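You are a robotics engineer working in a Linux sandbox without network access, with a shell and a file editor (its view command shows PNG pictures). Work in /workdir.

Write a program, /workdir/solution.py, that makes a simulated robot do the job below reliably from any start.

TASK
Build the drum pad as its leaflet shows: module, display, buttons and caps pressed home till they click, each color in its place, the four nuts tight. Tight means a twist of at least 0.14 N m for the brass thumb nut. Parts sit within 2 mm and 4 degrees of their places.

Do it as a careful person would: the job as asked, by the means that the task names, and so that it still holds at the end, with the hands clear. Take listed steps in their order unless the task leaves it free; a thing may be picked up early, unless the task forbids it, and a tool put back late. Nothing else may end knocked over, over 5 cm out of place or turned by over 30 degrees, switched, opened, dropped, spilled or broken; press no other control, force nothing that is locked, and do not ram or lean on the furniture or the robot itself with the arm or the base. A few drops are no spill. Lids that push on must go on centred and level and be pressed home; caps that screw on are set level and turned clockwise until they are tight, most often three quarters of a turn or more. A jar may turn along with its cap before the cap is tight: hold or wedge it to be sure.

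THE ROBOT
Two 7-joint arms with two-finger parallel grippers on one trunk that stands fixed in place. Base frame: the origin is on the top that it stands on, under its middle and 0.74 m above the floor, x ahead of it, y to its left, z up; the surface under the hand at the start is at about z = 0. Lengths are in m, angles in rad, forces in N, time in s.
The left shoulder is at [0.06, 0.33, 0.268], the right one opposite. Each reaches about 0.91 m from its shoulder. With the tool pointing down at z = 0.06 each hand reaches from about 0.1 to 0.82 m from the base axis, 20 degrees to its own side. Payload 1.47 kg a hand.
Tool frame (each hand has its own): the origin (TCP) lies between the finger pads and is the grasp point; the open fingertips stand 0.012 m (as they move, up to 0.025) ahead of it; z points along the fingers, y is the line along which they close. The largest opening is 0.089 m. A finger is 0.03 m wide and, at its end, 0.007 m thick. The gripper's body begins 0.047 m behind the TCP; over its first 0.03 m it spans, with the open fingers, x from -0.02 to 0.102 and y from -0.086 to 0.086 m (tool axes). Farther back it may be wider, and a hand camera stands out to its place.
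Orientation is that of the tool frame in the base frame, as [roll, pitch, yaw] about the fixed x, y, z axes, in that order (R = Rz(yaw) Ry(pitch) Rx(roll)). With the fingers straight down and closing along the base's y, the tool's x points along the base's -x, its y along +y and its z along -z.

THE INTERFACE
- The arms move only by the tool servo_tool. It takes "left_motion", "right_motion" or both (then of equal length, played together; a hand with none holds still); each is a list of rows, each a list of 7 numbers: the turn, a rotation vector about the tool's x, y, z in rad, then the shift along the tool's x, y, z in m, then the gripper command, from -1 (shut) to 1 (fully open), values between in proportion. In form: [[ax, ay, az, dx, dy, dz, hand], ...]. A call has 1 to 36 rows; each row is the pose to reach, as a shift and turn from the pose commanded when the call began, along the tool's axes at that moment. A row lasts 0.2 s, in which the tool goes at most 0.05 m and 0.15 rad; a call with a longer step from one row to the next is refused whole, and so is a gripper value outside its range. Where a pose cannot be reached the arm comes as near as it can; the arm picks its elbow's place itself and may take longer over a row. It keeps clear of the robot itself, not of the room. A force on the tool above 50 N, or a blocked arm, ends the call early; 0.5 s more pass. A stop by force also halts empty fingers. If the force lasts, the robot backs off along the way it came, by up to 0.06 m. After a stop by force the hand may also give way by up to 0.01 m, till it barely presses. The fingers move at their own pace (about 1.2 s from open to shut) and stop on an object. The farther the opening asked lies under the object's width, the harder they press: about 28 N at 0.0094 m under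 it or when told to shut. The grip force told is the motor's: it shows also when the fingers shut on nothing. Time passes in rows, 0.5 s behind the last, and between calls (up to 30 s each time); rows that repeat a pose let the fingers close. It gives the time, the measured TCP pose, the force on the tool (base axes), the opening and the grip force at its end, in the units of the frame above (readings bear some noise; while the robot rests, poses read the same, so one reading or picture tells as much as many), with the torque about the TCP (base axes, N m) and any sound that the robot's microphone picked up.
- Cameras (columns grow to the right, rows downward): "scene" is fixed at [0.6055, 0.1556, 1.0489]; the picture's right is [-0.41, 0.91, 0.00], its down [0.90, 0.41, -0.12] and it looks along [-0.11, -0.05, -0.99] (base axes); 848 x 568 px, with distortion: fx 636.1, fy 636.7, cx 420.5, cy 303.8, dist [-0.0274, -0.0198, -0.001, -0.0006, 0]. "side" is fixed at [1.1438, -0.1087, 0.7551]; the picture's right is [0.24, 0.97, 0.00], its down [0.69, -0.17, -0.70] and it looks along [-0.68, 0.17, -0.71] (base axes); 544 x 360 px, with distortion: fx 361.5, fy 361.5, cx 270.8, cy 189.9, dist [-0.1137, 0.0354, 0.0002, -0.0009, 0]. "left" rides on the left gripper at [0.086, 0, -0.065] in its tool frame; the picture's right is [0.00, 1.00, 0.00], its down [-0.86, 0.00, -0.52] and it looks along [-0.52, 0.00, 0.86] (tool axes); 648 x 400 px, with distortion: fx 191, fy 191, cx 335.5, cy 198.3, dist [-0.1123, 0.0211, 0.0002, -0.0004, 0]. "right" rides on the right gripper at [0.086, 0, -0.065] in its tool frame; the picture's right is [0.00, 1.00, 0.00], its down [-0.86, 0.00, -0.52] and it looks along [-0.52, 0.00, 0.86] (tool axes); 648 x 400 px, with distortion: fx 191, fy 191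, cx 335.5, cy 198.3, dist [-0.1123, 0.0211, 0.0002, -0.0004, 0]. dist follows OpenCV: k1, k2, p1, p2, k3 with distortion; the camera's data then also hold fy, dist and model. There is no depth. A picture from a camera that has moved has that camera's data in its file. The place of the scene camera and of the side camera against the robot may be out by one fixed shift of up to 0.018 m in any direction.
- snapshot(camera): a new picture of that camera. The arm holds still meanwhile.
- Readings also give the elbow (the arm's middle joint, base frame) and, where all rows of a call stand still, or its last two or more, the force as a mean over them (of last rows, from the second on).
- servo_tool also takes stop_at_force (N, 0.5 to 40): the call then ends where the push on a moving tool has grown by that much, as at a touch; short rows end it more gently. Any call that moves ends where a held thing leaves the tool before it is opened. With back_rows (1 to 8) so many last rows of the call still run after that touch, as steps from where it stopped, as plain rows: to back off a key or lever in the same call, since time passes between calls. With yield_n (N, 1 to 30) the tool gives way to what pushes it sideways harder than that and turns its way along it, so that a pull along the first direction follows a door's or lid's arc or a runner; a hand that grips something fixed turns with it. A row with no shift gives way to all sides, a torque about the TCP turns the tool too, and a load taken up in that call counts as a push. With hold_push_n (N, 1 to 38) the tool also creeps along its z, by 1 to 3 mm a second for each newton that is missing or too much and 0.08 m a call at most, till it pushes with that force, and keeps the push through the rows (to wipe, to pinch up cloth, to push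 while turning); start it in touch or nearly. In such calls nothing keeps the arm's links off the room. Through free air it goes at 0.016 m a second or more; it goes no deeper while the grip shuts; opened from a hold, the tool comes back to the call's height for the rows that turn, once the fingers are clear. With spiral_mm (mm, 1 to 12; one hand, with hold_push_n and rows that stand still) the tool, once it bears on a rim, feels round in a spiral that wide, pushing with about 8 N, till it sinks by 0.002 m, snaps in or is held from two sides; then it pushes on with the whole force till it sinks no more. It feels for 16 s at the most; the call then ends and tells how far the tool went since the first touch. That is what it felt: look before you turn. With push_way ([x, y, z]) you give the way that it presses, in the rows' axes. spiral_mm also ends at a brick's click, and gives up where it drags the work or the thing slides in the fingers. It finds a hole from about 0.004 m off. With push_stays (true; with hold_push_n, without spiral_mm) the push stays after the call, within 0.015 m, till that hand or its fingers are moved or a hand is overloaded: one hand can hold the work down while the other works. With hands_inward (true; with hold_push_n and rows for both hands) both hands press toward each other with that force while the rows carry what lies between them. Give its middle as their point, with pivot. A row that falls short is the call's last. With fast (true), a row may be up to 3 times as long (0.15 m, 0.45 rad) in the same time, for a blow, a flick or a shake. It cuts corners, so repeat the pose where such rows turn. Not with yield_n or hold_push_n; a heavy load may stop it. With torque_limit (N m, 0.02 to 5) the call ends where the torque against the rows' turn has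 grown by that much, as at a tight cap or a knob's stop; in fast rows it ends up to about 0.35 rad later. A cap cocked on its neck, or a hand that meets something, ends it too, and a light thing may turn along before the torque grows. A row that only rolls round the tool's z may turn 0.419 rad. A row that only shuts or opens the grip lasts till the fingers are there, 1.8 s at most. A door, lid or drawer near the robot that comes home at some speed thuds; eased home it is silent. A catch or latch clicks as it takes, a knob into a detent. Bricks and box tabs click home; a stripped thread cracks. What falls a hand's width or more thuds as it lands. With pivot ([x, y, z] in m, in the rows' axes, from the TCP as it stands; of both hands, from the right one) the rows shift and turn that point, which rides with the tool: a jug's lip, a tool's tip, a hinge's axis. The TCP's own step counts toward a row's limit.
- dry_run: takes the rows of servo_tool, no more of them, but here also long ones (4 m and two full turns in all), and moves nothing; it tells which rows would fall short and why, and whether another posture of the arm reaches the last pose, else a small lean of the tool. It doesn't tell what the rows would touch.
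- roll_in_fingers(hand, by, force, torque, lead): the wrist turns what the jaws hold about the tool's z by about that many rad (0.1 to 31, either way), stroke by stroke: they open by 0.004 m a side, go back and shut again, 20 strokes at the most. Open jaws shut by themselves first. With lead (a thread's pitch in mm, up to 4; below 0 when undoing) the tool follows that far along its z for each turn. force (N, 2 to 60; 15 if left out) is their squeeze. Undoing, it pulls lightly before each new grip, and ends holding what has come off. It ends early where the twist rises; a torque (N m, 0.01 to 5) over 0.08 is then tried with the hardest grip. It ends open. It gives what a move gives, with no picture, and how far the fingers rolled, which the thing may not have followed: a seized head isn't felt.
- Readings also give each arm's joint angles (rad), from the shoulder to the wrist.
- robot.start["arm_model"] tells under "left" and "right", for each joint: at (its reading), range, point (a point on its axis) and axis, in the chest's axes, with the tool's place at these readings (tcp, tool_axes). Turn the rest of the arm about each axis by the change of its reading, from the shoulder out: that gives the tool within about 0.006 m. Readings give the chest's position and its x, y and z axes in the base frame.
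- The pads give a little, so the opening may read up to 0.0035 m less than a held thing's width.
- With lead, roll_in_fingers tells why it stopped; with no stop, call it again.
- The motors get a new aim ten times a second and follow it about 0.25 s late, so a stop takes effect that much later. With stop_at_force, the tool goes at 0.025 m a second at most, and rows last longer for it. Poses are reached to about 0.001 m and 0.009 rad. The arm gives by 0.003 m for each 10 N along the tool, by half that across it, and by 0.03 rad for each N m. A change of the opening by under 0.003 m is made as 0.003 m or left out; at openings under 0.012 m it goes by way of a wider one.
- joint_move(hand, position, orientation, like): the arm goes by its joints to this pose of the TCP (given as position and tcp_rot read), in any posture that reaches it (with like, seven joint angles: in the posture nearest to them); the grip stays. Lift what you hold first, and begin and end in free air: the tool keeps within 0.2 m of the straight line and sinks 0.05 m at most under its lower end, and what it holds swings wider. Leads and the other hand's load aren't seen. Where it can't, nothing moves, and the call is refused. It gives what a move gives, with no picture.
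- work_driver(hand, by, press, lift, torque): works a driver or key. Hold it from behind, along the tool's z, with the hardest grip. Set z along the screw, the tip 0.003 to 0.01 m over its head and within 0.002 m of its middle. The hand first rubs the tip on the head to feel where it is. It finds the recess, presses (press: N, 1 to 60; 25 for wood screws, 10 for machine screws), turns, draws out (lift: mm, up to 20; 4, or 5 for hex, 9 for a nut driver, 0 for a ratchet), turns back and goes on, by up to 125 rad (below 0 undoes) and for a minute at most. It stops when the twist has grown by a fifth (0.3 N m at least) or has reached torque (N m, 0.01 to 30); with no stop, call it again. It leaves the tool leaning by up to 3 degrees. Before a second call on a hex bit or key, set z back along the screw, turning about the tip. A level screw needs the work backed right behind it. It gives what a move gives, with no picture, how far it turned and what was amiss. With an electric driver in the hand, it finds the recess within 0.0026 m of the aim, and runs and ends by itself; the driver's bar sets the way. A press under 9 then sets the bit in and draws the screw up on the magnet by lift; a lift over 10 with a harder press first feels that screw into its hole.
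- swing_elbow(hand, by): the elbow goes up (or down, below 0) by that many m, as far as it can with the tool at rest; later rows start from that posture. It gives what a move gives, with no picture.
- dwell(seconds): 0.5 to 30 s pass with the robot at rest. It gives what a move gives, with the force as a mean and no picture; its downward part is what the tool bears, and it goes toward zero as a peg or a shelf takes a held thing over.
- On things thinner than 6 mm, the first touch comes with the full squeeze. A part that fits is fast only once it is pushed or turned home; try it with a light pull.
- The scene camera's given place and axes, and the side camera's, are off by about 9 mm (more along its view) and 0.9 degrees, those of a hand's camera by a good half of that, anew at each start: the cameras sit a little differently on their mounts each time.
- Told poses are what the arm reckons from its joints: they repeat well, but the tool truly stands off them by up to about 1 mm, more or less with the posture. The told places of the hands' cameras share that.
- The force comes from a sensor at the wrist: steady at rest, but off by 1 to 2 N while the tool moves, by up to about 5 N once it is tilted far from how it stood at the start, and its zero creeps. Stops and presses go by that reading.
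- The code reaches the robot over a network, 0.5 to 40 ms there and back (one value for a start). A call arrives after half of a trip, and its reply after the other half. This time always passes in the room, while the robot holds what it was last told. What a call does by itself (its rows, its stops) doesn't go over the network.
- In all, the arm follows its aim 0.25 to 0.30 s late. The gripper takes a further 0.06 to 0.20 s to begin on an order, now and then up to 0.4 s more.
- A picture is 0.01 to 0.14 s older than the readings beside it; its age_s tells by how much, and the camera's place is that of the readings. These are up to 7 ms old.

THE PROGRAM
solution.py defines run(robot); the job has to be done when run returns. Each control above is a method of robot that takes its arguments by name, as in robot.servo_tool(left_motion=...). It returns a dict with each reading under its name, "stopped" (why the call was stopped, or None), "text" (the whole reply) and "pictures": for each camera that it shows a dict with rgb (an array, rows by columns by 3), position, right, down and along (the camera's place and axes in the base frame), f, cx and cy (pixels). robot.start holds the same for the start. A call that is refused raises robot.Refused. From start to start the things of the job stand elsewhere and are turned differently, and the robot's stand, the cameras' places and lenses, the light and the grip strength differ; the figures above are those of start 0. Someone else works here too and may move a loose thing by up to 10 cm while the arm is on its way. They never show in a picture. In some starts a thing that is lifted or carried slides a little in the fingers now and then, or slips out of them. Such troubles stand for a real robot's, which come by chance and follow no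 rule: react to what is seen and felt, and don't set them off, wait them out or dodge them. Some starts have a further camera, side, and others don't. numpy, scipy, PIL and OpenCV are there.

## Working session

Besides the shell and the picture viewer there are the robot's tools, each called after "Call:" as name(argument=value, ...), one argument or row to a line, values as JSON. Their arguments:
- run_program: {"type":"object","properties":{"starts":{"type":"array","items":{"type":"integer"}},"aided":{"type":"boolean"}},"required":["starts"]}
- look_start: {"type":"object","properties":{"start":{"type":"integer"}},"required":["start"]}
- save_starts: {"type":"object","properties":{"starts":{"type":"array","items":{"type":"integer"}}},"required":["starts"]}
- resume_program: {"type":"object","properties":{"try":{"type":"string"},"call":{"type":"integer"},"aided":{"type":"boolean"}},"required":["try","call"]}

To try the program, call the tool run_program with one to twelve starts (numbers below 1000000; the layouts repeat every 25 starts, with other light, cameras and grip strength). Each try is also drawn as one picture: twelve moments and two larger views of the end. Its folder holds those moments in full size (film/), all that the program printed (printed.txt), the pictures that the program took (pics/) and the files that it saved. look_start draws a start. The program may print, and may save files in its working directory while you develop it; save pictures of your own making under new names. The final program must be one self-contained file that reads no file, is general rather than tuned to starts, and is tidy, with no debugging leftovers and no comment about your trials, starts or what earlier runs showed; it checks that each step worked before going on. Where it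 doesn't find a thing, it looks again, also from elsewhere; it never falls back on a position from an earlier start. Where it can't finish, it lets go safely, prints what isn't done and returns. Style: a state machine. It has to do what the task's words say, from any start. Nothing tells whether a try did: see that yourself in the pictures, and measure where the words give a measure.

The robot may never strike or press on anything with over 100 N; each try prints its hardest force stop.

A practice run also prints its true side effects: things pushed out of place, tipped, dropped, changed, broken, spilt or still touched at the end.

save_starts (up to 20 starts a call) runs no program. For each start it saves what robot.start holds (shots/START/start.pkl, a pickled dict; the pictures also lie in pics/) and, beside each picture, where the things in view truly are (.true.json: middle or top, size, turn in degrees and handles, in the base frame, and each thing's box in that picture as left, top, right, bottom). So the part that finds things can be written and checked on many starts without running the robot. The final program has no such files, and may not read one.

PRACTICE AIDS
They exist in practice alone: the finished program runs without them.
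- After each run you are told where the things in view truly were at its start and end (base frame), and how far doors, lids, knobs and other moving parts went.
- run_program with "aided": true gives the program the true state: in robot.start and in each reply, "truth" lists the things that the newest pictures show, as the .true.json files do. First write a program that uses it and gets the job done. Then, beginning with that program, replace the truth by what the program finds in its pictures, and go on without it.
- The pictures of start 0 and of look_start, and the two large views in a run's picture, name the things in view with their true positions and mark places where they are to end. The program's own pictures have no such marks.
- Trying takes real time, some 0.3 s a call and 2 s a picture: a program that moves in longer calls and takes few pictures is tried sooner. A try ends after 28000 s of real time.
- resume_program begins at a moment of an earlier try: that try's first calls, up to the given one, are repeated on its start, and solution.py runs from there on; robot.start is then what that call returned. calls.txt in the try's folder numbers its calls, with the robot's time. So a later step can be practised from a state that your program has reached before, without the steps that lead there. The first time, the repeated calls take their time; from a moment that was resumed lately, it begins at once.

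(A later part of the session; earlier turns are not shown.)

```bash
cd /workdir && diff -ru src_c11a src
```

```text
diff -ru src_c11a/b_kit.py src/b_kit.py
--- src_c11a/b_kit.py	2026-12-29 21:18:56.026276161 +0000
+++ src/b_kit.py	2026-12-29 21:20:18.846333120 +0000
@@ -141,10 +141,11 @@
                  ring(0, 0, 0, 2.7, 6), bevel=0.1, holes=(-1, 1)),
     "display": Shape(20, [(14.8, 9.2, 18.4)], reverse(np.vstack([
         ring(0, 0, 20.1, 13.5, 16)[np.r_[:10, 14:16]], frame(0, -10.5, 20.7, 9.6, 5.5, 5, 4)])),
-        box=[(-13, -7, 0), (13, 7, 20)]),
+        frame(0, 0, 0, 26, 14, 6, 3), [(-13, -7, 0), (13, 7, 20)]),
     "module": Shape(14, [], np.vstack([
         frame(0, 0, 11.1, 46.1, 20.1, 12, 4), reverse(frame(4, 0, 12, 9, 9, 3, 3)),
-        reverse(frame(-18.6, 0, 14.1, 8, 8, 3, 3)[:9])]), box=[(-23, -10, 0), (23, 10, 12)]),
+        reverse(frame(-18.6, 0, 14.1, 8, 8, 3, 3)[:9])]),
+        reverse(frame(0, 0, 9.2, 46.1, 20.1, 12, 4)), [(-23, -10, 0), (23, 10, 12)]),
 }
 KINDS = {"red": ("button", "cap"), "green": ("button", "cap"), "white": ("button",),
          "blue": ("button", "cap", "module"), "yellow": ("button", "cap"), "brass": ("nut",),
diff -ru src_c11a/e_parts.py src/e_parts.py
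--- src_c11a/e_parts.py	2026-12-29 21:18:56.026303341 +0000
+++ src/e_parts.py	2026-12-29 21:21:47.584739601 +0000
@@ -6,6 +6,8 @@
 ASKEW = np.array([1.2 * MM, 1.2 * MM, 1.2 * MM, 0.12, 0.12, 0.12])
 SEATED = np.array([0.6 * MM, 0.6 * MM, 1.5 * MM, 0.02, 0.02, 0.03])
 GRASPED = np.array([1.2 * MM, 1e-5, 1e-5, 1e-4, 1e-4, 0.1])
+SEEN_SHORT = {"button": 0.65 * MM, "nut": 0.3 * MM, "display": 0.3 * MM}
+ON_ITS_SIDE = {"display": (90, -90, 49, -49), "module": (72, -72)}
 
 
 class Part:
@@ -198,22 +200,28 @@
 
 
 def in_fingers(part, view):
-    """The pose of a held part in the tool's frame, as the hand's view shows it."""
+    """The pose of a held part in the tool's frame, as the hand's view shows it.
+
+    The pads square the module's flat sides, so its turn is known better than it can be seen.
+    """
     views = [view.in_tool_frame()]
-    fit = improve(part, views, GRASPED)
+    freedom = GRASPED * [1, 1, 1, 1, 1, 0.001 if part.kind == "module" else 1]
+    fit = improve(part, views, freedom)
     if part.shape.holes:
-        upturned = improve(part.at(part.pose * Pose(R=turn([np.pi, 0, 0]))), views, GRASPED)
+        upturned = improve(part.at(part.pose * Pose(R=turn([np.pi, 0, 0]))), views, freedom)
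         fit = upturned if upturned.score > fit.score - 0.05 else fit
     reaches = (6, 4, 2.5, 1.5, 1) if part.shape.box else (4, 2.5, 1.5, 1)
-    return polish(fit, views, 2 * GRASPED, reaches).pose
+    pose = polish(fit, views, 2 * freedom, reaches).pose
+    return pose.shifted([SEEN_SHORT.get(part.kind, 0), 0, 0])
 
 
 def attitudes(kind, askew):
     """The ways in which a part can rest on even ground, or askew against a step."""
     yaws = np.arange(0, 360, 15) * DEG
     if SHAPES[kind].box:
-        leans = [turn(level(a) * 25 * DEG) for a in yaws[::4]] if askew else [np.eye(3)]
-        return [lean @ turn(UP * a) for lean in leans for a in yaws]
+        leans = ([turn(level(a) * 25 * DEG) for a in yaws[::4]] if askew
+                 else [turn([tilt * DEG, 0, 0]) for tilt in (0, 180, *ON_ITS_SIDE[kind])])
+        return [turn(UP * a) @ lean for lean in leans for a in yaws]
     lying = (84, 65, 108) if kind == "button" else (90, 55, 125)
     tipped = ([(25, yaws[::3]), (155, yaws[::3]), (lying[1], yaws), (lying[2], yaws)] if askew
               else [(0, [0]), (180, [0]), (lying[0], yaws)])
@@ -253,7 +261,7 @@
         for part in starts:
             part.freedom = ASKEW if askew else EVEN
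             fit = improve(part, views, part.freedom, ground)
-            fit.score -= 0.025 * askew
+            fit.score -= 0.025 * askew + 0.08 * bool(shape.box and fit.pose.tilt > 45 * DEG)
             if kind == "nut":
                 fit.score -= np.mean([groove(fit, view) for view in views])
                 fit.score -= 0.05 * (fit.pose.tilt < 35 * DEG)
diff -ru src_c11a/g_plan.py src/g_plan.py
--- src_c11a/g_plan.py	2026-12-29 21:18:56.026376611 +0000
+++ src/g_plan.py	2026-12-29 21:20:18.847097850 +0000
@@ -202,9 +202,9 @@
         axis = part.pose.axis @ tools.R
         endwise = np.abs(axis[:, 1]) > 0.9
         skin, hand = part.skin, hand_skin(round(FITS[part.kind].width, 3))
-        lying = {"button": 84, "cap": 90, "nut": 90}.get(part.kind, 0) * DEG
+        lying = {"button": 84, "module": 72}.get(part.kind, 90) * DEG
         options = []
-        for tilt in (0, lying, -lying) if lying and part.pose.tilt > 45 * DEG else (0,):
+        for tilt in (0, lying, -lying) if part.pose.tilt > 45 * DEG else (0,):
             wanted = np.where(endwise, 0, wrap(np.arctan2(axis[:, 0], -axis[:, 2]) - tilt))
             lean = np.clip(wanted, *LEANS)
             rest = np.abs(wanted - lean) / DEG / (12 if part.kind == "button" else 24)
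@@ -213,7 +213,7 @@
             foot = (skin @ turned_up.T).min(0) - (tools.p * turned_up).sum(1)
             drop = np.maximum(foot - (hand @ up.T).min(0) + 1.5 * MM, 0)
             extra = 20 * bool(tilt) + 25 * endwise + 3 * rest ** 2 + drop / MM + 0.5 * np.abs(lean)
-            extra[(rest >= 1) | (drop >= 3 * MM) | (rest > 0) & (lying == 0)] = np.inf
+            extra[(rest >= 1) | (drop >= 3 * MM) | (rest > 0) & bool(part.shape.box)] = np.inf
             options += [(cost[k] + extra[k], arm, k, tilt, lean[k], drop[k] - foot[k])
                         for arm, cost in zip(self.arms, costs)
                         for k in np.flatnonzero(np.isfinite(cost + extra))]
diff -ru src_c11a/h_job.py src/h_job.py
--- src_c11a/h_job.py	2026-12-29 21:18:56.026335641 +0000
+++ src/h_job.py	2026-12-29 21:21:47.584856231 +0000
@@ -9,6 +9,7 @@
 THREAD = 0.9 * MM
 RUN_DOWN = 24
 HANGING = 0.026
+CLINGING = 0.85
 FIRM = 32
 HARDEST = 47
 HOPS = (around(1.3, 6), around(2.5, 10))
@@ -140,9 +141,12 @@
         return (self.arm.pose * self.held).p[2] - self.seat.p[2]
 
     def lower_in(self):
-        """Lowers what is held into its seat, trying around it if need be. True if it went in."""
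+        """Lowers what is held into its seat, trying around it if need be. True if it went in.
+
+        A socket that brings the board up with it has found its header too.
+        """
         arm, fit, panel = self.arm, FITS[self.step.kind], self.step.kind in PANELS
-        home = self.seat * self.held.inverse()
+        home, unloaded = self.seat * self.held.inverse(), arm.force[2]
         mouth = home.p[2] + fit.mouth
         firm = fit.probe if panel or self.step.kind == "nut" else FIRM
         for hop in HOPS[self.tries]:
@@ -156,9 +160,14 @@
                 raise Setback("it left the fingers")
             if self.step.kind == "nut" and self.height() < 1.5 * MM:
                 raise Setback("it doesn't meet the thread")
+            if self.height() < -1.5 * MM and not (panel or arm.clicked):
+                raise Setback("it has given way in the fingers")
             if arm.clicked or self.height() < fit.mouth:
                 return True
             arm.lift(max(fit.entry - self.height(), 0) + 4 * MM)
+            if not panel and self.part.shape.box and unloaded - arm.force[2] > CLINGING:
+                arm.lower(self.height(), 4)
+                return True
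         self.tries += 1
         if self.tries == len(HOPS):
             raise Setback("it doesn't go in")
@@ -262,7 +271,8 @@
                 views += self.view_from(viewpoint(point, 0.22, unlike=[v.camera.p for v in views]))
             self.part = self.find(views[-2:], point, 0.16, lost=True)
             return self.choose
-        if self.part.lead < 0.09 and self.part.kind in ("nut", "cap"):
+        if self.part.lead < 0.09 and (self.part.shape.holes or self.part.pose.tilt > 45 * DEG
+                                      and self.part.shape.box):
             for side in level(heading(self.part.pose.axis) + np.arange(3) * np.pi / 2):
                 views += self.view_from(viewpoint(self.part.pose.p, 0.13, side=side))
             self.part = self.find(views, self.part.pose.p, 0.03, lost=True, laid=laid)
```

```bash
cd /workdir && cat src/a_geometry.py src/b_kit.py
```

```text
"""Builds the drum pad kit in the order of its leaflet.

The hand cameras are calibrated on the kit itself. Every part is found by fitting its shape to
the pictures, stood upright if it lies, taken from above and fitted to its seat under force
control. A state machine (class Job) drives the work and checks each step before the next.
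"""
import contextlib
import copy
import functools
import itertools

import cv2
import numpy as np
from scipy import ndimage
from scipy.spatial.transform import Rotation

# ------------------------------------------------------------------------------------------------
# Geometry
# ------------------------------------------------------------------------------------------------

MM = 0.001
DEG = np.pi / 180
UP = np.array([0.0, 0.0, 1.0])
FLIP = np.diag([1.0, -1.0, -1.0])


def turn(vector):
    return cv2.Rodrigues(np.asarray(vector, float))[0]


def turn_vector(matrix):
    return Rotation.from_matrix(matrix).as_rotvec()


def unit(vector):
    return vector / (np.linalg.norm(vector, axis=-1, keepdims=True) + 1e-12)


def wrap(angle):
    return (angle + np.pi) % (2 * np.pi) - np.pi


def heading(vector):
    return np.arctan2(vector[..., 1], vector[..., 0])


def level(angle):
    return np.stack([np.cos(angle), np.sin(angle), 0.0 * angle], -1)


def apart(a, b):
    """Level distance between points."""
    return np.linalg.norm(np.subtract(a, b)[..., :2], axis=-1)


def pointing(yaw, lean=0.0, roll=0.0):
    """Tool axes with the fingers down, the camera's side toward yaw and raised by lean."""
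    angles = np.stack(np.broadcast_arrays(yaw, -lean, roll), -1)
    return Rotation.from_euler("ZYX", angles).as_matrix() @ FLIP


def pointing_angles(axes):
    yaw, pitch, roll = Rotation.from_matrix(axes @ FLIP).as_euler("ZYX").T
    return yaw, -pitch, roll


def combinations(*choices):
    """One array for each list of choices; together they run through all combinations."""
    return [grid.ravel() for grid in np.meshgrid(*choices, indexing="ij")]


def upper_hull(values):
    """The lowest arch that lies on or above all the values."""
    left, here, right = np.ogrid[(slice(len(values)),) * 3]
    share = (here - left) / np.maximum(right - left, 1)
    chords = values[left] + share * (values[right] - values[left])
    return np.where((left <= here) & (here <= right), chords, -np.inf).max((0, 2))


class Pose:
    """A place p and axes R. Called with points in its own frame, it gives them in the parent's."""

    def __init__(self, p=(0, 0, 0), R=np.eye(3)):
        self.p, self.R = np.array(p, float), np.array(R, float)

    @staticmethod
    def flat(p, yaw):
        return Pose(p, turn(UP * yaw))

    def __call__(self, points):
        return np.asarray(points, float) @ self.R.T + self.p

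    def __mul__(self, other):
        return Pose(self(other.p), self.R @ other.R)

    def local(self, points):
        return (np.asarray(points, float) - self.p) @ self.R

    def inverse(self):
        return Pose(-self.p @ self.R, self.R.T)

    def shifted(self, by):
        return Pose(self.p + by, self.R)

    def raised(self, by):
        return self.shifted(UP * by)

    def at_height(self, z):
        return self.raised(z - self.p[2])

    def nudged(self, step):
        """Shifted by step[:3] and turned about its origin by step[3:], in the parent's axes."""
        return Pose(self.p + step[:3], turn(step[3:]) @ self.R)

    def step_to(self, other):
        return np.r_[other.p - self.p, turn_vector(other.R @ self.R.T)]

    def near(self, other, distance, angle):
        step = self.step_to(other)
        return np.linalg.norm(step[:3]) < distance and np.linalg.norm(step[3:]) < angle

    @property
    def yaw(self):
        return heading(self.R[:, 0])

    @property
    def axis(self):
        return self.R[:, 2]

    @property
    def tilt(self):
        return float(np.arccos(np.clip(self.R[2, 2], -1, 1)))


class Poses:
    """Many poses at once."""

    def __init__(self, p, R):
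        self.p, self.R = np.array(p, float), np.array(R, float)

    @staticmethod
    def of(*poses):
        return Poses([pose.p for pose in poses], [pose.R for pose in poses])

    def __len__(self):
        return len(self.p)

    def __getitem__(self, index):
        return (Poses if self.p[index].ndim > 1 else Pose)(self.p[index], self.R[index])

    def __call__(self, points):
        return points @ self.R.transpose(0, 2, 1) + self.p[:, None]

    def __mul__(self, pose):
        return Poses(self.p + self.R @ pose.p, self.R @ pose.R)

    def raised(self, by):
        return Poses(self.p + np.multiply.outer(by, UP), self.R)


def ring(u, v, z, radius, count):
    """Samples of a level circle given in mm: rows of a point (m) and the tangent there."""
    a = (np.arange(count) + 0.5) * 2 * np.pi / count
    points = np.c_[u + radius * np.cos(a), v + radius * np.sin(a), np.full(count, z)]
    return np.c_[points * MM, -np.sin(a), np.cos(a), np.zeros(count)]


def around(radius, count):
    """The origin, then points on a level circle about it whose radius is given in mm."""
    return np.r_[[np.zeros(3)], ring(0, 0, 0, radius, count)[:, :3]]


def line(start, end, count):
    """Samples of a straight edge given in mm, in the form of ring()."""
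    start, end = np.array(start, float), np.array(end, float)
    share = (np.arange(count)[:, None] + 1) / (count + 1)
    return np.c_[(start + share * (end - start)) * MM, np.tile(unit(end - start), (count, 1))]


def frame(u, v, z, width, depth, across, along):
    """Samples of a level rectangle given in mm, in the form of ring()."""
    corners = [(u + i * width / 2, v + j * depth / 2, z)
               for i, j in ((-1, -1), (1, -1), (1, 1), (-1, 1))]
    return np.vstack([line(corners[k], corners[(k + 1) % 4], (across, along)[k % 2])
                      for k in range(4)])


def placed(edges, pose):
    return np.c_[pose(edges[:, :3]), edges[:, 3:] @ pose.R.T]


def box_points(low, high, spacing):
    """Points on the faces of a box."""
    ticks = [np.linspace(a, b, max(2, int(np.ceil(abs(b - a) / spacing)) + 1))
             for a, b in zip(low, high)]
    grid = np.stack(np.meshgrid(*ticks, indexing="ij"), -1).reshape(-1, 3)
    return grid[(np.isclose(grid, low) | np.isclose(grid, high)).any(1)]


def least_squares(residuals, count, firmness, noise, rounds=4):
    """Robust Gauss-Newton from zero. firmness(x) gives further residuals, which are trusted."""
    x = np.zeros(count)
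    for _ in range(rounds):
        r, prior = residuals(x), firmness(x)
        steps = x + 1e-5 * np.eye(count)
        slope = np.stack([residuals(s) - r for s in steps], 1) / 1e-5
        hold = np.stack([firmness(s) - prior for s in steps], 1) / 1e-5
        weight = 1 / (1 + (r / noise) ** 2)
        normal = slope.T @ (slope * weight[:, None]) + hold.T @ hold + 1e-3 * np.eye(count)
        x = x - np.linalg.solve(normal, slope.T @ (r * weight) + hold.T @ prior)
    return x


# ------------------------------------------------------------------------------------------------
# The kit. Its frames have u to the right and v upward in the leaflet's view from above.
# ------------------------------------------------------------------------------------------------

MAT = 9 * MM
BUTTON_HOLES = [(u, v) for v in (-8, -50) for u in (-72, -24, 24, 72)]
SHAFTS = [(u, 52) for u in (-72, -38, 38, 72)]
STUDS = [(-100, -72), (100, 72), (100, -72), (-100, 72)]
PINS = [(-48, -29), (48, -29), (78, 19)]


def is_purple(rgb):
    r, g, b = np.moveaxis(rgb, -1, 0)
    return ((b > 1.25 * g + 6) & (r > 1.05 * g + 3) & (b > r)).astype(np.float32)


def is_green(rgb):
    r, g, b = np.moveaxis(rgb, -1, 0)
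    return ((g > 1.25 * r + 4) & (g > 1.1 * b + 4)).astype(np.float32)


def is_charcoal(rgb):
    g = rgb[..., 1]
    return ((np.ptp(rgb, axis=-1) < 0.3 * g + 6) & (g < 135)).astype(np.float32)


def block(u, v, width, depth, low, high):
    """A box given in mm, as its lowest and its highest corner."""
    return np.array([(u - width / 2, v - depth / 2, low),
                     (u + width / 2, v + depth / 2, high)]) * MM


def reverse(edges):
    return edges * [1, 1, 1, -1, -1, -1]


def riser(spacing, length):
    return [block(side * spacing, 0, 10, length, 0, 23) for side in (-1, 1)] + [
        block(0, 0, 2 * spacing, 14, 0, 16)]


class Panel:
    """One of the three large things. Its origin is the middle of its top, which rests at rest."""

    def __init__(self, size, rest, tint, face, edges, blocks, stand=()):
        self.size, self.rest, self.tint = np.array(size) * MM, rest * MM, tint
        self.face, self.edges = np.vstack(face)[:, :3], np.vstack(edges)
        self.blocks, self.stand = blocks, stand

    def covers(self, pose, points, margin=0.0):
        return (np.abs(pose.local(points)[..., :2]) < self.size / 2 + margin).all(-1)


PANELS = {
    "case": Panel(
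        (220, 164), 49, is_purple, [frame(0, 0, 0, 195, 140, 6, 5)],
        [frame(0, 0, 0, 219.7, 163.6, 18, 14), frame(0, 0, 0, 212.1, 156, 14, 10),
         frame(0, 0, -30.6, 148.9, 99.4, 14, 10)] + [ring(u, v, -28, 4.6, 8) for u, v in PINS],
        [block(0, 0, 220, 164, -40, -31)] + [block(u, v, 6, 6, -40, 15) for u, v in STUDS]
        + [block(u, v, 11, 11, -40, 0) for u, v in STUDS]
        + [block(u, 0, 4, 164, -40, 0) for u in (-108, 108)]
        + [block(0, v, 220, 4, -40, 0) for v in (-80, 80)]),
    "board": Panel(
        (180, 132), 25, is_green, [frame(0, 0, 0, 165, 70, 6, 3), frame(0, -10, 0, 90, 40, 3, 1)],
        [frame(0, 0, 0, 179.4, 131.4, 16, 12)] + [ring(u, v, 0, 2.5, 6) for u, v in PINS]
        + [frame(u + side, v, 0, 6.6, 10.6, 1, 2) for u, v in BUTTON_HOLES for side in (-5, 5)],
        [block(0, 0, 180, 132, -2, 0), block(0, 16, 20, 20, 0, 16), block(-54, 19, 36, 8, 0, 9),
         block(0, 52, 20, 8, 0, 11.6)] + [block(u, v, 13, 13, 0, 8) for u, v in SHAFTS]
        + [block(u, v, 6, 6, 0, 42) for u, v in SHAFTS], riser(55, 96)),
    "plate": Panel(
        (220, 164), 27, is_charcoal,
        [frame(0, 0, 0, 195, 150, 6, 5), frame(0, 0, 0, 100, 55, 4, 0)],
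        [frame(0, 0, 0, 219.6, 163.6, 16, 12), ring(0, 52, 0, 16.6, 20)]
        + [ring(u, v, 0, 12.1, 14) for u, v in BUTTON_HOLES]
        + [ring(u, v, 0, 4.7, 6) for u, v in SHAFTS],
        [block(0, 0, 220, 164, -4, 0)], riser(48, 122)),
}
MAT_BLOCK = block(0, -35.5, 856, 307, 0, 9)
LEAFLET = np.array([(-211, 0, 2), (211, 0, 2), (211, 146, 268), (-211, 146, 268)])
LEAFLET_EDGES = np.vstack([line(LEAFLET[k - 1], LEAFLET[k], 20) for k in range(4)])
LEAFLET_BLOCKS = [block(0, 146, 422, 292 * (1 - k / 14), 0, 268 * (k + 1) / 14) for k in range(14)]


class Shape:
    """A small part, about its middle: drums (radius, from, to) in mm, and marks on its two ends.

    Seen from outside, every edge has the part's own colour on its left.
    """

    def __init__(self, height, drums, top=(), bottom=(), box=None, bevel=0, holes=()):
        self.height, self.box, self.holes = height * MM, box, holes
        down = np.r_[0, 0, self.height / 2, 0, 0, 0]
        skin = [ring(0, 0, z, r, int(r * 2.5))[:, :3] for radius, low, high in drums
                for z in np.linspace(low, high, int((high - low) / 3) + 2) for r in (radius, 4)]
        self.skin = np.vstack(skin + ([box_points(*np.array(box) * MM, 3 * MM)] if box else []))
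        self.skin -= down[:3]
        drums = [(radius, max(low, bevel), min(high, height - bevel))
                 for radius, low, high in drums]
        self.drums = (np.reshape(drums, (-1, 3)) - [0, height / 2, height / 2]) * MM
        self.top, self.bottom = (np.reshape(marks, (-1, 6)) - down for marks in (top, bottom))
        rims = [(ring(0, 0, z, radius, int(radius * 1.8)) - down, way * UP)
                for radius, *ends in drums for z, way in zip(ends, (-1, 1))]
        self.rims = np.vstack([np.zeros((0, 9))] + [
            np.c_[rim, np.cross(rim[:, 3:], UP) + way] for rim, way in rims])

    def edges(self, eye):
        """The edges that show from eye, in the part's frame, and which of them part two colours."""
        rows = [self.rims]
        for radius, low, high in self.drums:
            half = np.arccos(min(1, radius / np.hypot(*eye[:2])))
            count = int((high - low) / (3.5 * MM) * np.hypot(*unit(eye)[:2]) + 0.5)
            for share in (-1, -0.5, -0.17, 0.17, 0.5, 1) if self.holes else (-1, 1):
                out = level(heading(eye) + share * half)
                rows += [[np.r_[radius * out + UP * z, UP, out]]
                         for z in low + (high - low) * (np.arange(count) + 0.5) / max(count, 1)]
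        points, tangents, outward = np.hsplit(np.vstack(rows), 3)
        rays = (points + 0.2 * MM * outward - eye)[:, None]
        enter, leave = np.sort((self.drums[:, 1:] - eye[2]) / (rays[..., 2:] + 1e-12), axis=2).T
        nearest = (-(rays[..., :2] @ eye[:2]) / ((rays[..., :2] ** 2).sum(2) + 1e-12)).T

        def free(limit):
            share = np.clip(nearest, enter, np.minimum(leave, limit)).T
            gap = np.linalg.norm(eye[:2] + share[..., None] * rays[..., :2], axis=2)
            return ((gap > self.drums[:, 0]) | (enter.T > limit)).all(1)

        sense = np.sign((np.cross(tangents, eye - points) * outward).sum(1, keepdims=True))
        marks = np.vstack([self.top[unit(eye - self.top[:, :3])[:, 2] > 0.2],
                           self.bottom[unit(eye - self.bottom[:, :3])[:, 2] < -0.2]])
        return (np.vstack([np.c_[points, tangents * sense][free(1)], marks]),
                np.r_[free(9)[free(1)], np.ones(len(marks), bool)])

    def depth(self, axes):
        """How far it reaches below its middle when turned so."""
        return -float((self.skin @ axes[2]).min())


SHAPES = {
    "button": Shape(38.5, [(11.6, 0, 26.5), (14.4, 26.5, 30.8), (11.1, 30.8, 38.5)], bevel=0.7),
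    "cap": Shape(17.6, [(9.2, 0, 17.6)], bottom=ring(0, 0, 0, 3.3, 8), bevel=0.9, holes=(-1,)),
    "nut": Shape(13, [(6.2, 0, 3.8), (9.8, 3.8, 13)], reverse(ring(0, 0, 13, 2.7, 6)),
                 ring(0, 0, 0, 2.7, 6), bevel=0.1, holes=(-1, 1)),
    "display": Shape(20, [(14.8, 9.2, 18.4)], reverse(np.vstack([
        ring(0, 0, 20.1, 13.5, 16)[np.r_[:10, 14:16]], frame(0, -10.5, 20.7, 9.6, 5.5, 5, 4)])),
        frame(0, 0, 0, 26, 14, 6, 3), [(-13, -7, 0), (13, 7, 20)]),
    "module": Shape(14, [], np.vstack([
        frame(0, 0, 11.1, 46.1, 20.1, 12, 4), reverse(frame(4, 0, 12, 9, 9, 3, 3)),
        reverse(frame(-18.6, 0, 14.1, 8, 8, 3, 3)[:9])]),
        reverse(frame(0, 0, 9.2, 46.1, 20.1, 12, 4)), [(-23, -10, 0), (23, 10, 12)]),
}
KINDS = {"red": ("button", "cap"), "green": ("button", "cap"), "white": ("button",),
         "blue": ("button", "cap", "module"), "yellow": ("button", "cap"), "brass": ("nut",),
         "slate": ("display",)}


class Fit:
    """How a kind of part is held and fitted, in mm and N.

    width is what the fingers span on a band around the height waist, and neck what they span when
    they hold it for fitting, with their tips at the height tips. foot is its seat's height above
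    the table. It meets its seat entry above that, and has found its way in if the force probe
    takes it below mouth.
    """

    def __init__(self, width, waist, band, neck, tips, foot, entry, mouth, probe):
        self.width, self.waist, self.band = width * MM, waist * MM, band * MM
        self.neck, self.tips = neck * MM, tips * MM
        self.foot, self.entry, self.mouth = foot * MM, entry * MM, mouth * MM
        self.probe = probe


FITS = {"board": Fit(20, 10, 16, 20, 5, 23, 7, 3, 8),
        "module": Fit(20, 7, 0, 20, 4, 25, 9.5, 7, 20),
        "display": Fit(30, 14.5, 0, 30, 10, 31, 6.5, 4, 14),
        "plate": Fit(24, 2, 4, 24, 0, 49, 18, 5.5, 8),
        "nut": Fit(19.4, 8.4, 9, 19.4, 3.5, 53, 11, 8, 8),
        "button": Fit(28.8, 28.6, 4, 22.2, 31.8, 26, 27, 6, 12),
        "cap": Fit(18.4, 8.8, 9, 18.4, 6, 55, 12, 8, 12)}


class Step:
    """A step of the leaflet: what is fitted, and its place in the case's frame."""

    def __init__(self, kind, colour=None, at=(0, 0)):
        self.kind, self.colour, self.at = kind, colour, at
        top = ({"board": 25 * MM, "plate": 53 * MM}[kind] if kind in PANELS
               else FITS[kind].foot + SHAPES[kind].height / 2)
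        self.place = Pose((at[0] * MM, at[1] * MM, top - PANELS["case"].rest))

    def __str__(self):
        return f"the {self.colour} {self.kind} at {self.at}" if self.colour else f"the {self.kind}"


ROW = ("red", "yellow", "green", "blue")
STEPS = ([Step("board"), Step("module", "blue", (-54, 19)), Step("display", "slate", (0, 52)),
          Step("plate")] + [Step("nut", "brass", at) for at in STUDS]
         + [Step("button", *s) for s in zip(ROW + ("white", "white", "red", "blue"), BUTTON_HOLES)]
         + [Step("cap", *s) for s in zip(ROW, SHAFTS)])


# ------------------------------------------------------------------------------------------------
# The hand
# ------------------------------------------------------------------------------------------------

FULL_OPENING = 0.089
PAD = 15 * MM
MOUNT = Pose((0.0863, 0, -0.065), np.array([[0, 1, 0], [-0.85574, 0, -0.5174],
                                            [-0.5174, 0, 0.85574]]).T)
MOUNT_SPREAD = np.array([0.005, 0.005, 0.005, 0.01, 0.01, 0.01, 0.001])
FINGERTIPS = np.vstack([edge for side in (-1, 1) for edge in (
    line((15, side * 46, 10.8), (15, side * 51.3, 10.8), 2),
    line((15, side * 51.6, 10), (15, side * 51.6, -5), 4),
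    line((10, side * 44.35, 10.3), (-15, side * 44.35, 10.3), 4),
    line((-15, side * 44.35, 8), (-15, side * 44.35, -15), 4))])


def tip_lead(opening):
    """How far the fingertips stand ahead of the TCP."""
    return float(np.interp(opening / MM, [0, 20, 30, 45, 60, 75, 89],
                           [24.4, 25.4, 25.1, 23.5, 21, 17.3, 12.5])) * MM


def hand_boxes(opening):
    """The hand as boxes in the tool frame: pads, fingers, links, palm, camera, body and wrist."""
    inner, tip = opening / 2 / MM, tip_lead(opening) / MM
    halves = [((-15, inner, tip - 19), (15, inner + 6.5, tip)),
              ((-16, inner, tip - 40), (16, inner + 12, tip - 19)),
              ((-18, inner, -47), (18, inner + 34, tip - 44))]
    boxes = [((x0, side * y0, z0), (x1, side * y1, z1))
             for (x0, y0, z0), (x1, y1, z1) in halves for side in (-1, 1)]
    boxes += [((-21, -66 - inner / 2, -80), (21, 66 + inner / 2, -47)),
              ((66, -22, -95), (103, 22, -47)),
              ((-38, -60, -150), (38, 60, -80))]
    return np.array(boxes) * MM


@functools.lru_cache(64)
def hand_skin(opening):
    """Points on the hand. All but the pads have a margin around them."""
    margins = np.array([0, 0, 1, 1, 3, 3, 3, 3, 3]) * MM
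    spacings = np.array([5, 5, 8, 8, 12, 12, 15, 13, 22]) * MM
    boxes = zip(hand_boxes(opening), margins, spacings)
    return np.vstack([box_points(low - margin, high + margin, spacing)
                      for (low, high), margin, spacing in boxes])
```

```bash
cd /workdir && cat src/e_parts.py
```

```text
# ------------------------------------------------------------------------------------------------
# Finding the small parts
# ------------------------------------------------------------------------------------------------

EVEN = np.array([1.2 * MM, 1.2 * MM, 1e-5, 1e-4, 1e-4, 0.1])
ASKEW = np.array([1.2 * MM, 1.2 * MM, 1.2 * MM, 0.12, 0.12, 0.12])
SEATED = np.array([0.6 * MM, 0.6 * MM, 1.5 * MM, 0.02, 0.02, 0.03])
GRASPED = np.array([1.2 * MM, 1e-5, 1e-5, 1e-4, 1e-4, 0.1])
SEEN_SHORT = {"button": 0.65 * MM, "nut": 0.3 * MM, "display": 0.3 * MM}
ON_ITS_SIDE = {"display": (90, -90, 49, -49), "module": (72, -72)}


class Part:
    """A small part as it was seen.

    score tells how well its shape suited the pictures, and lead by how much better than any other
    guess. freedom is how far a fit may move it, and nothing of it shows below the height floor.
    """

    def __init__(self, kind, colour, pose, score=0.0):
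        self.kind, self.colour, self.pose, self.score = kind, colour, pose, score
        self.shape, self.freedom, self.lead, self.floor = SHAPES[kind], EVEN, 0.0, -np.inf

    def at(self, pose):
        moved = copy.copy(self)
        moved.pose = pose
        return moved

    def edges(self, view):
        edges, bold = self.shape.edges(self.pose.local(view.camera.p))
        edges = placed(edges, self.pose)
        seen = view.sees(edges[:, :3]) & (edges[:, 2] > self.floor)
        return edges[seen], bold[seen]

    @property
    def skin(self):
        return self.pose(self.shape.skin)


def ramp(value, low, high):
    return np.clip((value - low) / (high - low), 0, 1).astype(np.float32)


def paint(view, mat):
    """Gives a view its layers: how much each pixel has each colour, and the edges' directions."""
    pixels = view.project(mat[view.sees(mat)])
    over_mat = np.zeros_like(view.clear)
    over_mat[tuple(pixels.T[::-1].astype(int))] = 1
    over_mat = cv2.morphologyEx(over_mat, cv2.MORPH_CLOSE, np.ones((11, 11)))
    wood = view.sample(pixels)
    wood = wood[(wood[:, 2] < 0.87 * wood[:, 1]) & (wood[:, 2] > 0.55 * wood[:, 1])
                & (wood[:, 0] > wood[:, 1]) & (wood[:, 0] < 1.4 * wood[:, 1]) & (wood[:, 0] < 250)]
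    wood = np.median(wood / wood[:, 1:2], 0) if len(wood) > 40 else np.array([1.19, 1, 0.74])
    rgb = cv2.GaussianBlur(view.rgb, (0, 0), 0.6)
    r, g, b = np.moveaxis(np.log((rgb + 6) / (175 * wood + 6)).astype(np.float32), -1, 0)
    a, c = r - g, b - g
    backdrop = cv2.medianBlur(view.rgb[..., 2].astype(np.uint8), 91 if view.arm else 61)
    gleam = np.log((rgb[..., 2] + 6) / (backdrop + 6.0))
    grey = ramp(c, 0.04, 0.13) * ramp(c, 0.6, 0.4) * ramp(abs(a + 0.1), 0.35, 0.2)
    gold = ramp(c, -0.12, -0.35) * ramp(a, -0.45, -0.3) * ramp(a + 0.2 * c, 0.3, 0.15)
    warm = ramp(a + 0.2 * c, -0.16, -0.06)
    blue = ramp(c, 0.36, 0.6) * ramp(a, -0.05, -0.25)
    tints = {
        "red": ramp(a, 0.2, 0.55) * ramp(c, -0.15, 0.05) * ramp(c, 0.7, 0.5),
        "green": ramp(a, -0.3, -0.6) * ramp(c, 0.25, 0.05), "blue": blue,
        "yellow": gold * (1 - 0.6 * warm), "brass": gold * (0.4 + 0.6 * warm),
        "white": grey * ramp(gleam + 0.5 * over_mat, 0.1, 0.33),
        "slate": np.maximum(blue, grey * ramp(gleam, -0.25, -0.6))}
    view.tints = {colour: (255 * tint).astype(np.uint8) for colour, tint in tints.items()}
    view.shade = g.copy()
    shades = np.stack([0.5 * g, a, 1.3 * c], -1)
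    dx, dy = (cv2.Sobel(shades, -1, *order, scale=1 / 8) for order in ((1, 0), (0, 1)))
    field = np.stack([(dx * dx - dy * dy).sum(2), 2 * (dx * dy).sum(2)], -1)
    field /= np.linalg.norm(field, axis=2, keepdims=True) + 0.028 ** 2
    view.fields = [cv2.GaussianBlur(field * view.clear[..., None], (0, 0), s) for s in (0.6, 1.5)]


def sharpness(view, point):
    """Pixels a mm at point, counting less toward the picture's rim."""
    local = view.camera.local(point)
    return view.focus[0] * MM / np.linalg.norm(local, axis=-1) * np.sqrt(abs(unit(local)[..., 2]))


def shifted_points(part, points, steps):
    """Points of the part after each small shift and turn of it."""
    reach = points @ part.pose.R.T
    return part.pose.p + steps[:, None, :3] + reach + np.cross(steps[:, None, 3:], reach)


def hole_merit(part, view, steps):
    """For each step, whether the end that faces the view is dark in its middle as it should be."""
    eye = unit(part.pose.local(view.camera.p))
    end = np.sign(eye[2])
    reach = around(5.5, 6) + UP * end * part.shape.height / 2
    points = shifted_points(part, reach, steps)
    shades = view.sample(view.project(points), view.shade)
    dark = ramp(np.median(shades[:, 1:], axis=1) - shades[:, 0], 0.08, 0.4)
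    merit = 2 * dark - 1 if end in part.shape.holes else -dark
    return merit * ramp(abs(eye[2]), 0.25, 0.55) * view.sees(points[0]).all()


def suit(part, views, steps=np.zeros((1, 6)), blur=False):
    """For each small shift and turn of the part, how well its edges suit the pictures."""
    total, weight = np.zeros(len(steps)), 1e-9
    for view in views:
        edges, bold = part.edges(view)
        if not bold.any():
            continue
        points, scale = edges[:, :3], sharpness(view, part.pose.p)
        ways = np.concatenate([np.broadcast_to(np.eye(3)[:, None], (3,) + points.shape),
                               np.cross(np.eye(3)[:, None], points - part.pose.p),
                               [edges[:, 3:], 0 * points]])
        pixels = view.project(points + 1e-4 * ways)
        slopes = (pixels[:7] - pixels[7]) / 1e-4
        normal = unit(slopes[6])[:, ::-1] * [1, -1]
        double = np.c_[normal[:, 0] ** 2 - normal[:, 1] ** 2, 2 * normal.prod(1)]
        pixels = pixels[7] + np.tensordot(steps, slopes[:6], 1)
        merit = np.einsum("sek,ek->s", view.sample(pixels, view.fields[blur]), double)
        for side in (1, -1):
            beside = pixels[:, bold] + side * (1.3 + 1.2 * scale * blur) * normal[bold]
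            merit += side * view.tint(beside, part.colour).sum(1)
        middle = (pixels[:, bold] + pixels.mean(1, keepdims=True)) / 2
        merit += 0.5 * (view.tint(middle, part.colour) - 0.7).sum(1)
        if part.shape.holes and not blur:
            merit += 5 * hole_merit(part, view, steps)
        total += merit * scale
        weight += (bold.sum() + 0.3 * (~bold).sum()) * scale
    return total / weight / 2


SCATTER = np.random.default_rng(0).standard_normal((5, 150, 6)) * np.sign(np.arange(150))[:, None]


def unrest(part, ground, steps):
    """For each step, by how much the part would sink into the ground or lack support."""
    points = shifted_points(part, part.shape.skin[::3], steps)
    sunk = (ground.widened(-3)(points) - points[..., 2]).max(1)
    gaps = points[..., 2] - ground.widened(3)(points)
    sides = [(points[0] - part.pose.p) @ level(a * 60 * DEG) > 2 * MM for a in range(6)]
    hanging = np.max([gaps[:, side].min(1) for side in sides], 0)
    return np.maximum(sunk - 0.8 * MM, 0) + np.maximum(hanging - MM, 0)


def improve(part, views, spread, ground=None):
    """The part moved, within a few times spread, to where it suits the pictures best."""
    def merit(steps, blur):
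        scores = suit(part, views, steps, blur)
        return scores - 40 * unrest(part, ground, steps) if ground else scores

    for scatter, size in zip(SCATTER, (1, 0.7, 0.5, 0.3, 0.15)):
        steps = scatter * spread * size
        if not part.shape.box:
            steps[:, 3:] -= np.outer(steps[:, 3:] @ part.pose.axis, part.pose.axis)
        part = part.at(part.pose.nudged(steps[np.argsort(-merit(steps, size > 0.5))[:5]].mean(0)))
    part.score = float(merit(np.zeros((1, 6)), False)[0])
    return part


def polish(part, views, freedom, reaches=(1.5, 1)):
    """The part fitted to a fraction of a pixel."""
    start = part.pose
    for reach in reaches:
        pose, edges = part.pose, [e[bold] for e, bold in map(part.edges, views)]
        traced = [view.trace(e, reach) for view, e in zip(views, edges)]
        points = [pose.local(e[:, :3]) for e in edges]
        moved = start.step_to(pose)

        def residuals(step):
            return np.concatenate([edge_misfit(view, pose.nudged(step)(p), t)
                                   for view, p, t in zip(views, points, traced)])

        part = part.at(pose.nudged(
            least_squares(residuals, 6, lambda s: (moved + s) / freedom, 0.5, 2)))
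    return part


def turn_to_tab(part, views):
    """A display turned so that its gold tab lies where the pictures show it; others as they are."""
    if part.kind != "display":
        return part
    angles = np.arange(-50, 50.1, 2) * DEG
    spots = part.pose(np.array([9, 10.5, 12])[:, None, None] * MM * level(angles - np.pi / 2)
                      + UP * (part.shape.height / 2 + 0.7 * MM))
    gold = np.full(len(angles), 1e-6)
    for view in views:
        r, _, b = np.moveaxis(view.sample(view.project(spots)), -1, 0)
        gold += np.maximum(r - 1.5 * b, 0).sum(0) * sharpness(view, part.pose.p)
    gold = ramp(gold / gold.max(), 0.3, 0.7)
    return part.at(part.pose * Pose.flat((0, 0, 0), gold @ angles / gold.sum()))


def groove(part, view):
    """How deep a dark ring shows on the near side of the part's top, as around a nut's collar."""
    eye = unit(part.pose.local(view.camera.p))
    ways = level(heading(eye) + np.linspace(-0.8, 0.8, 7))
    spots = np.arange(4, 8.6, 0.5)[:, None, None] * MM * ways + UP * part.shape.height / 2
    shades = view.sample(view.project(part.pose(spots)), view.shade).mean(1)
    rims = np.minimum(np.maximum.accumulate(shades), np.maximum.accumulate(shades[::-1])[::-1])
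    return (rims - shades).max() * (eye[2] > 0.3)


def in_fingers(part, view):
    """The pose of a held part in the tool's frame, as the hand's view shows it.

    The pads square the module's flat sides, so its turn is known better than it can be seen.
    """
    views = [view.in_tool_frame()]
    freedom = GRASPED * [1, 1, 1, 1, 1, 0.001 if part.kind == "module" else 1]
    fit = improve(part, views, freedom)
    if part.shape.holes:
        upturned = improve(part.at(part.pose * Pose(R=turn([np.pi, 0, 0]))), views, freedom)
        fit = upturned if upturned.score > fit.score - 0.05 else fit
    reaches = (6, 4, 2.5, 1.5, 1) if part.shape.box else (4, 2.5, 1.5, 1)
    pose = polish(fit, views, 2 * freedom, reaches).pose
    return pose.shifted([SEEN_SHORT.get(part.kind, 0), 0, 0])


def attitudes(kind, askew):
    """The ways in which a part can rest on even ground, or askew against a step."""
    yaws = np.arange(0, 360, 15) * DEG
    if SHAPES[kind].box:
        leans = ([turn(level(a) * 25 * DEG) for a in yaws[::4]] if askew
                 else [turn([tilt * DEG, 0, 0]) for tilt in (0, 180, *ON_ITS_SIDE[kind])])
        return [turn(UP * a) @ lean for lean in leans for a in yaws]
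    lying = (84, 65, 108) if kind == "button" else (90, 55, 125)
    tipped = ([(25, yaws[::3]), (155, yaws[::3]), (lying[1], yaws), (lying[2], yaws)] if askew
              else [(0, [0]), (180, [0]), (lying[0], yaws)])
    return [turn(UP * a) @ turn([0, tilt * DEG, 0]) for tilt, headings in tipped for a in headings]


def alike(a, b, angle=40 * DEG):
    """Whether two parts are of one kind and turned much the same way."""
    axes = slice(0 if a.shape.box else 2, 3)
    return a.kind == b.kind and (a.pose.R * b.pose.R).sum(0)[axes].min() > np.cos(angle)


def match(kind, colour, point, ground, views):
    """The likeliest poses near point for such a part at rest on the ground."""
    shape = SHAPES[kind]
    size = np.abs(shape.skin).max()
    ticks = np.arange(-8, 9) * 2 * MM
    shifts = np.array([(x, y, 0, 0, 0, 0) for x in ticks for y in ticks
                       if np.hypot(x, y) < 0.6 * size + 2 * MM])
    levels = np.unique(ground(point + ring(0, 0, 0, size / MM + 6, 16)[:, :3]))
    fits = []
    for askew in (False, True)[:len(levels)]:
        rough = []
        for axes in attitudes(kind, askew):
            part = Part(kind, colour, Pose(point, axes).at_height(shape.depth(axes)))
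            points = shifted_points(part, shape.skin[::3], shifts)
            rises = np.maximum((ground.widened(-3)(points) - points[..., 2]).max(1), levels[0])
            if not askew:
                rises = levels[np.abs(rises[:, None] - levels).argmin(1)]
            steps = shifts + np.outer(rises, [0, 0, 1, 0, 0, 0])
            scores = suit(part, views[:3], steps, True)
            rough.append(Part(kind, colour, part.pose.nudged(steps[scores.argmax()]), scores.max()))
        starts = []
        for part in sorted(rough, key=lambda part: -part.score):
            if len(starts) < 4 and part.score > 0.2 and not any(alike(part, s) for s in starts):
                starts.append(part)
        for part in starts:
            part.freedom = ASKEW if askew else EVEN
            fit = improve(part, views, part.freedom, ground)
            fit.score -= 0.025 * askew + 0.08 * bool(shape.box and fit.pose.tilt > 45 * DEG)
            if kind == "nut":
                fit.score -= np.mean([groove(fit, view) for view in views])
                fit.score -= 0.05 * (fit.pose.tilt < 35 * DEG)
            fits.append(fit)
    return fits


def match_seat(kind, colour, seat, ground, views):
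    """The likeliest poses for such a part that has dropped into that seat."""
    part = Part(kind, colour, seat)
    part.freedom, part.floor = SEATED, ground.widened(-4)(seat.p) - MM
    return [improve(part.at(seat.raised(rise * MM)), views, SEATED) for rise in (1, 5, 9)]


def blobs(views, grid, cell):
    """Places on a grid of points where the views agree on a colour, the clearest first."""
    weights = [view.sees(grid) * sharpness(view, grid) ** 2 for view in views]
    pixels = [view.project(grid) for view in views]
    found = []
    for colour in KINDS:
        share = sum(w * view.tint(p, colour)
                    for view, w, p in zip(views, weights, pixels)) / (sum(weights) + 0.05)
        core = ndimage.gaussian_filter(share, 4 * MM / cell)
        rise = core - 0.8 * ndimage.gaussian_filter(share, 20 * MM / cell)
        peaks = (rise == ndimage.maximum_filter(rise, int(18 * MM / cell))) & (rise > 0.2)
        found += list(zip(rise[peaks], itertools.repeat(colour), grid[peaks]))
    return sorted(found, key=lambda blob: -blob[0])


def identify(colour, point, ground, views, seats, laid):
    """The part of that colour near point, on the ground or in one of the free seats, or None."""
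    fits = [fit for kind in KINDS[colour] for fit in match(kind, colour, point, ground, views)]
    fits += [fit for kind, seat in seats if kind in KINDS[colour] and apart(seat.p, point) < 0.02
             for fit in match_seat(kind, colour, seat, ground, views)]
    if not fits:
        return None
    for fit in fits:
        if laid and alike(fit, laid) and apart(fit.pose.p, laid.pose.p) < 0.025:
            fit.score += 0.1
    best = max(fits, key=lambda fit: fit.score)
    best.lead = best.score - max([fit.score for fit in fits if not alike(fit, best)], default=0)
    best = polish(turn_to_tab(best, views), views, best.freedom, (1.5, 1, 1))
    best.floor = -np.inf
    return best
```

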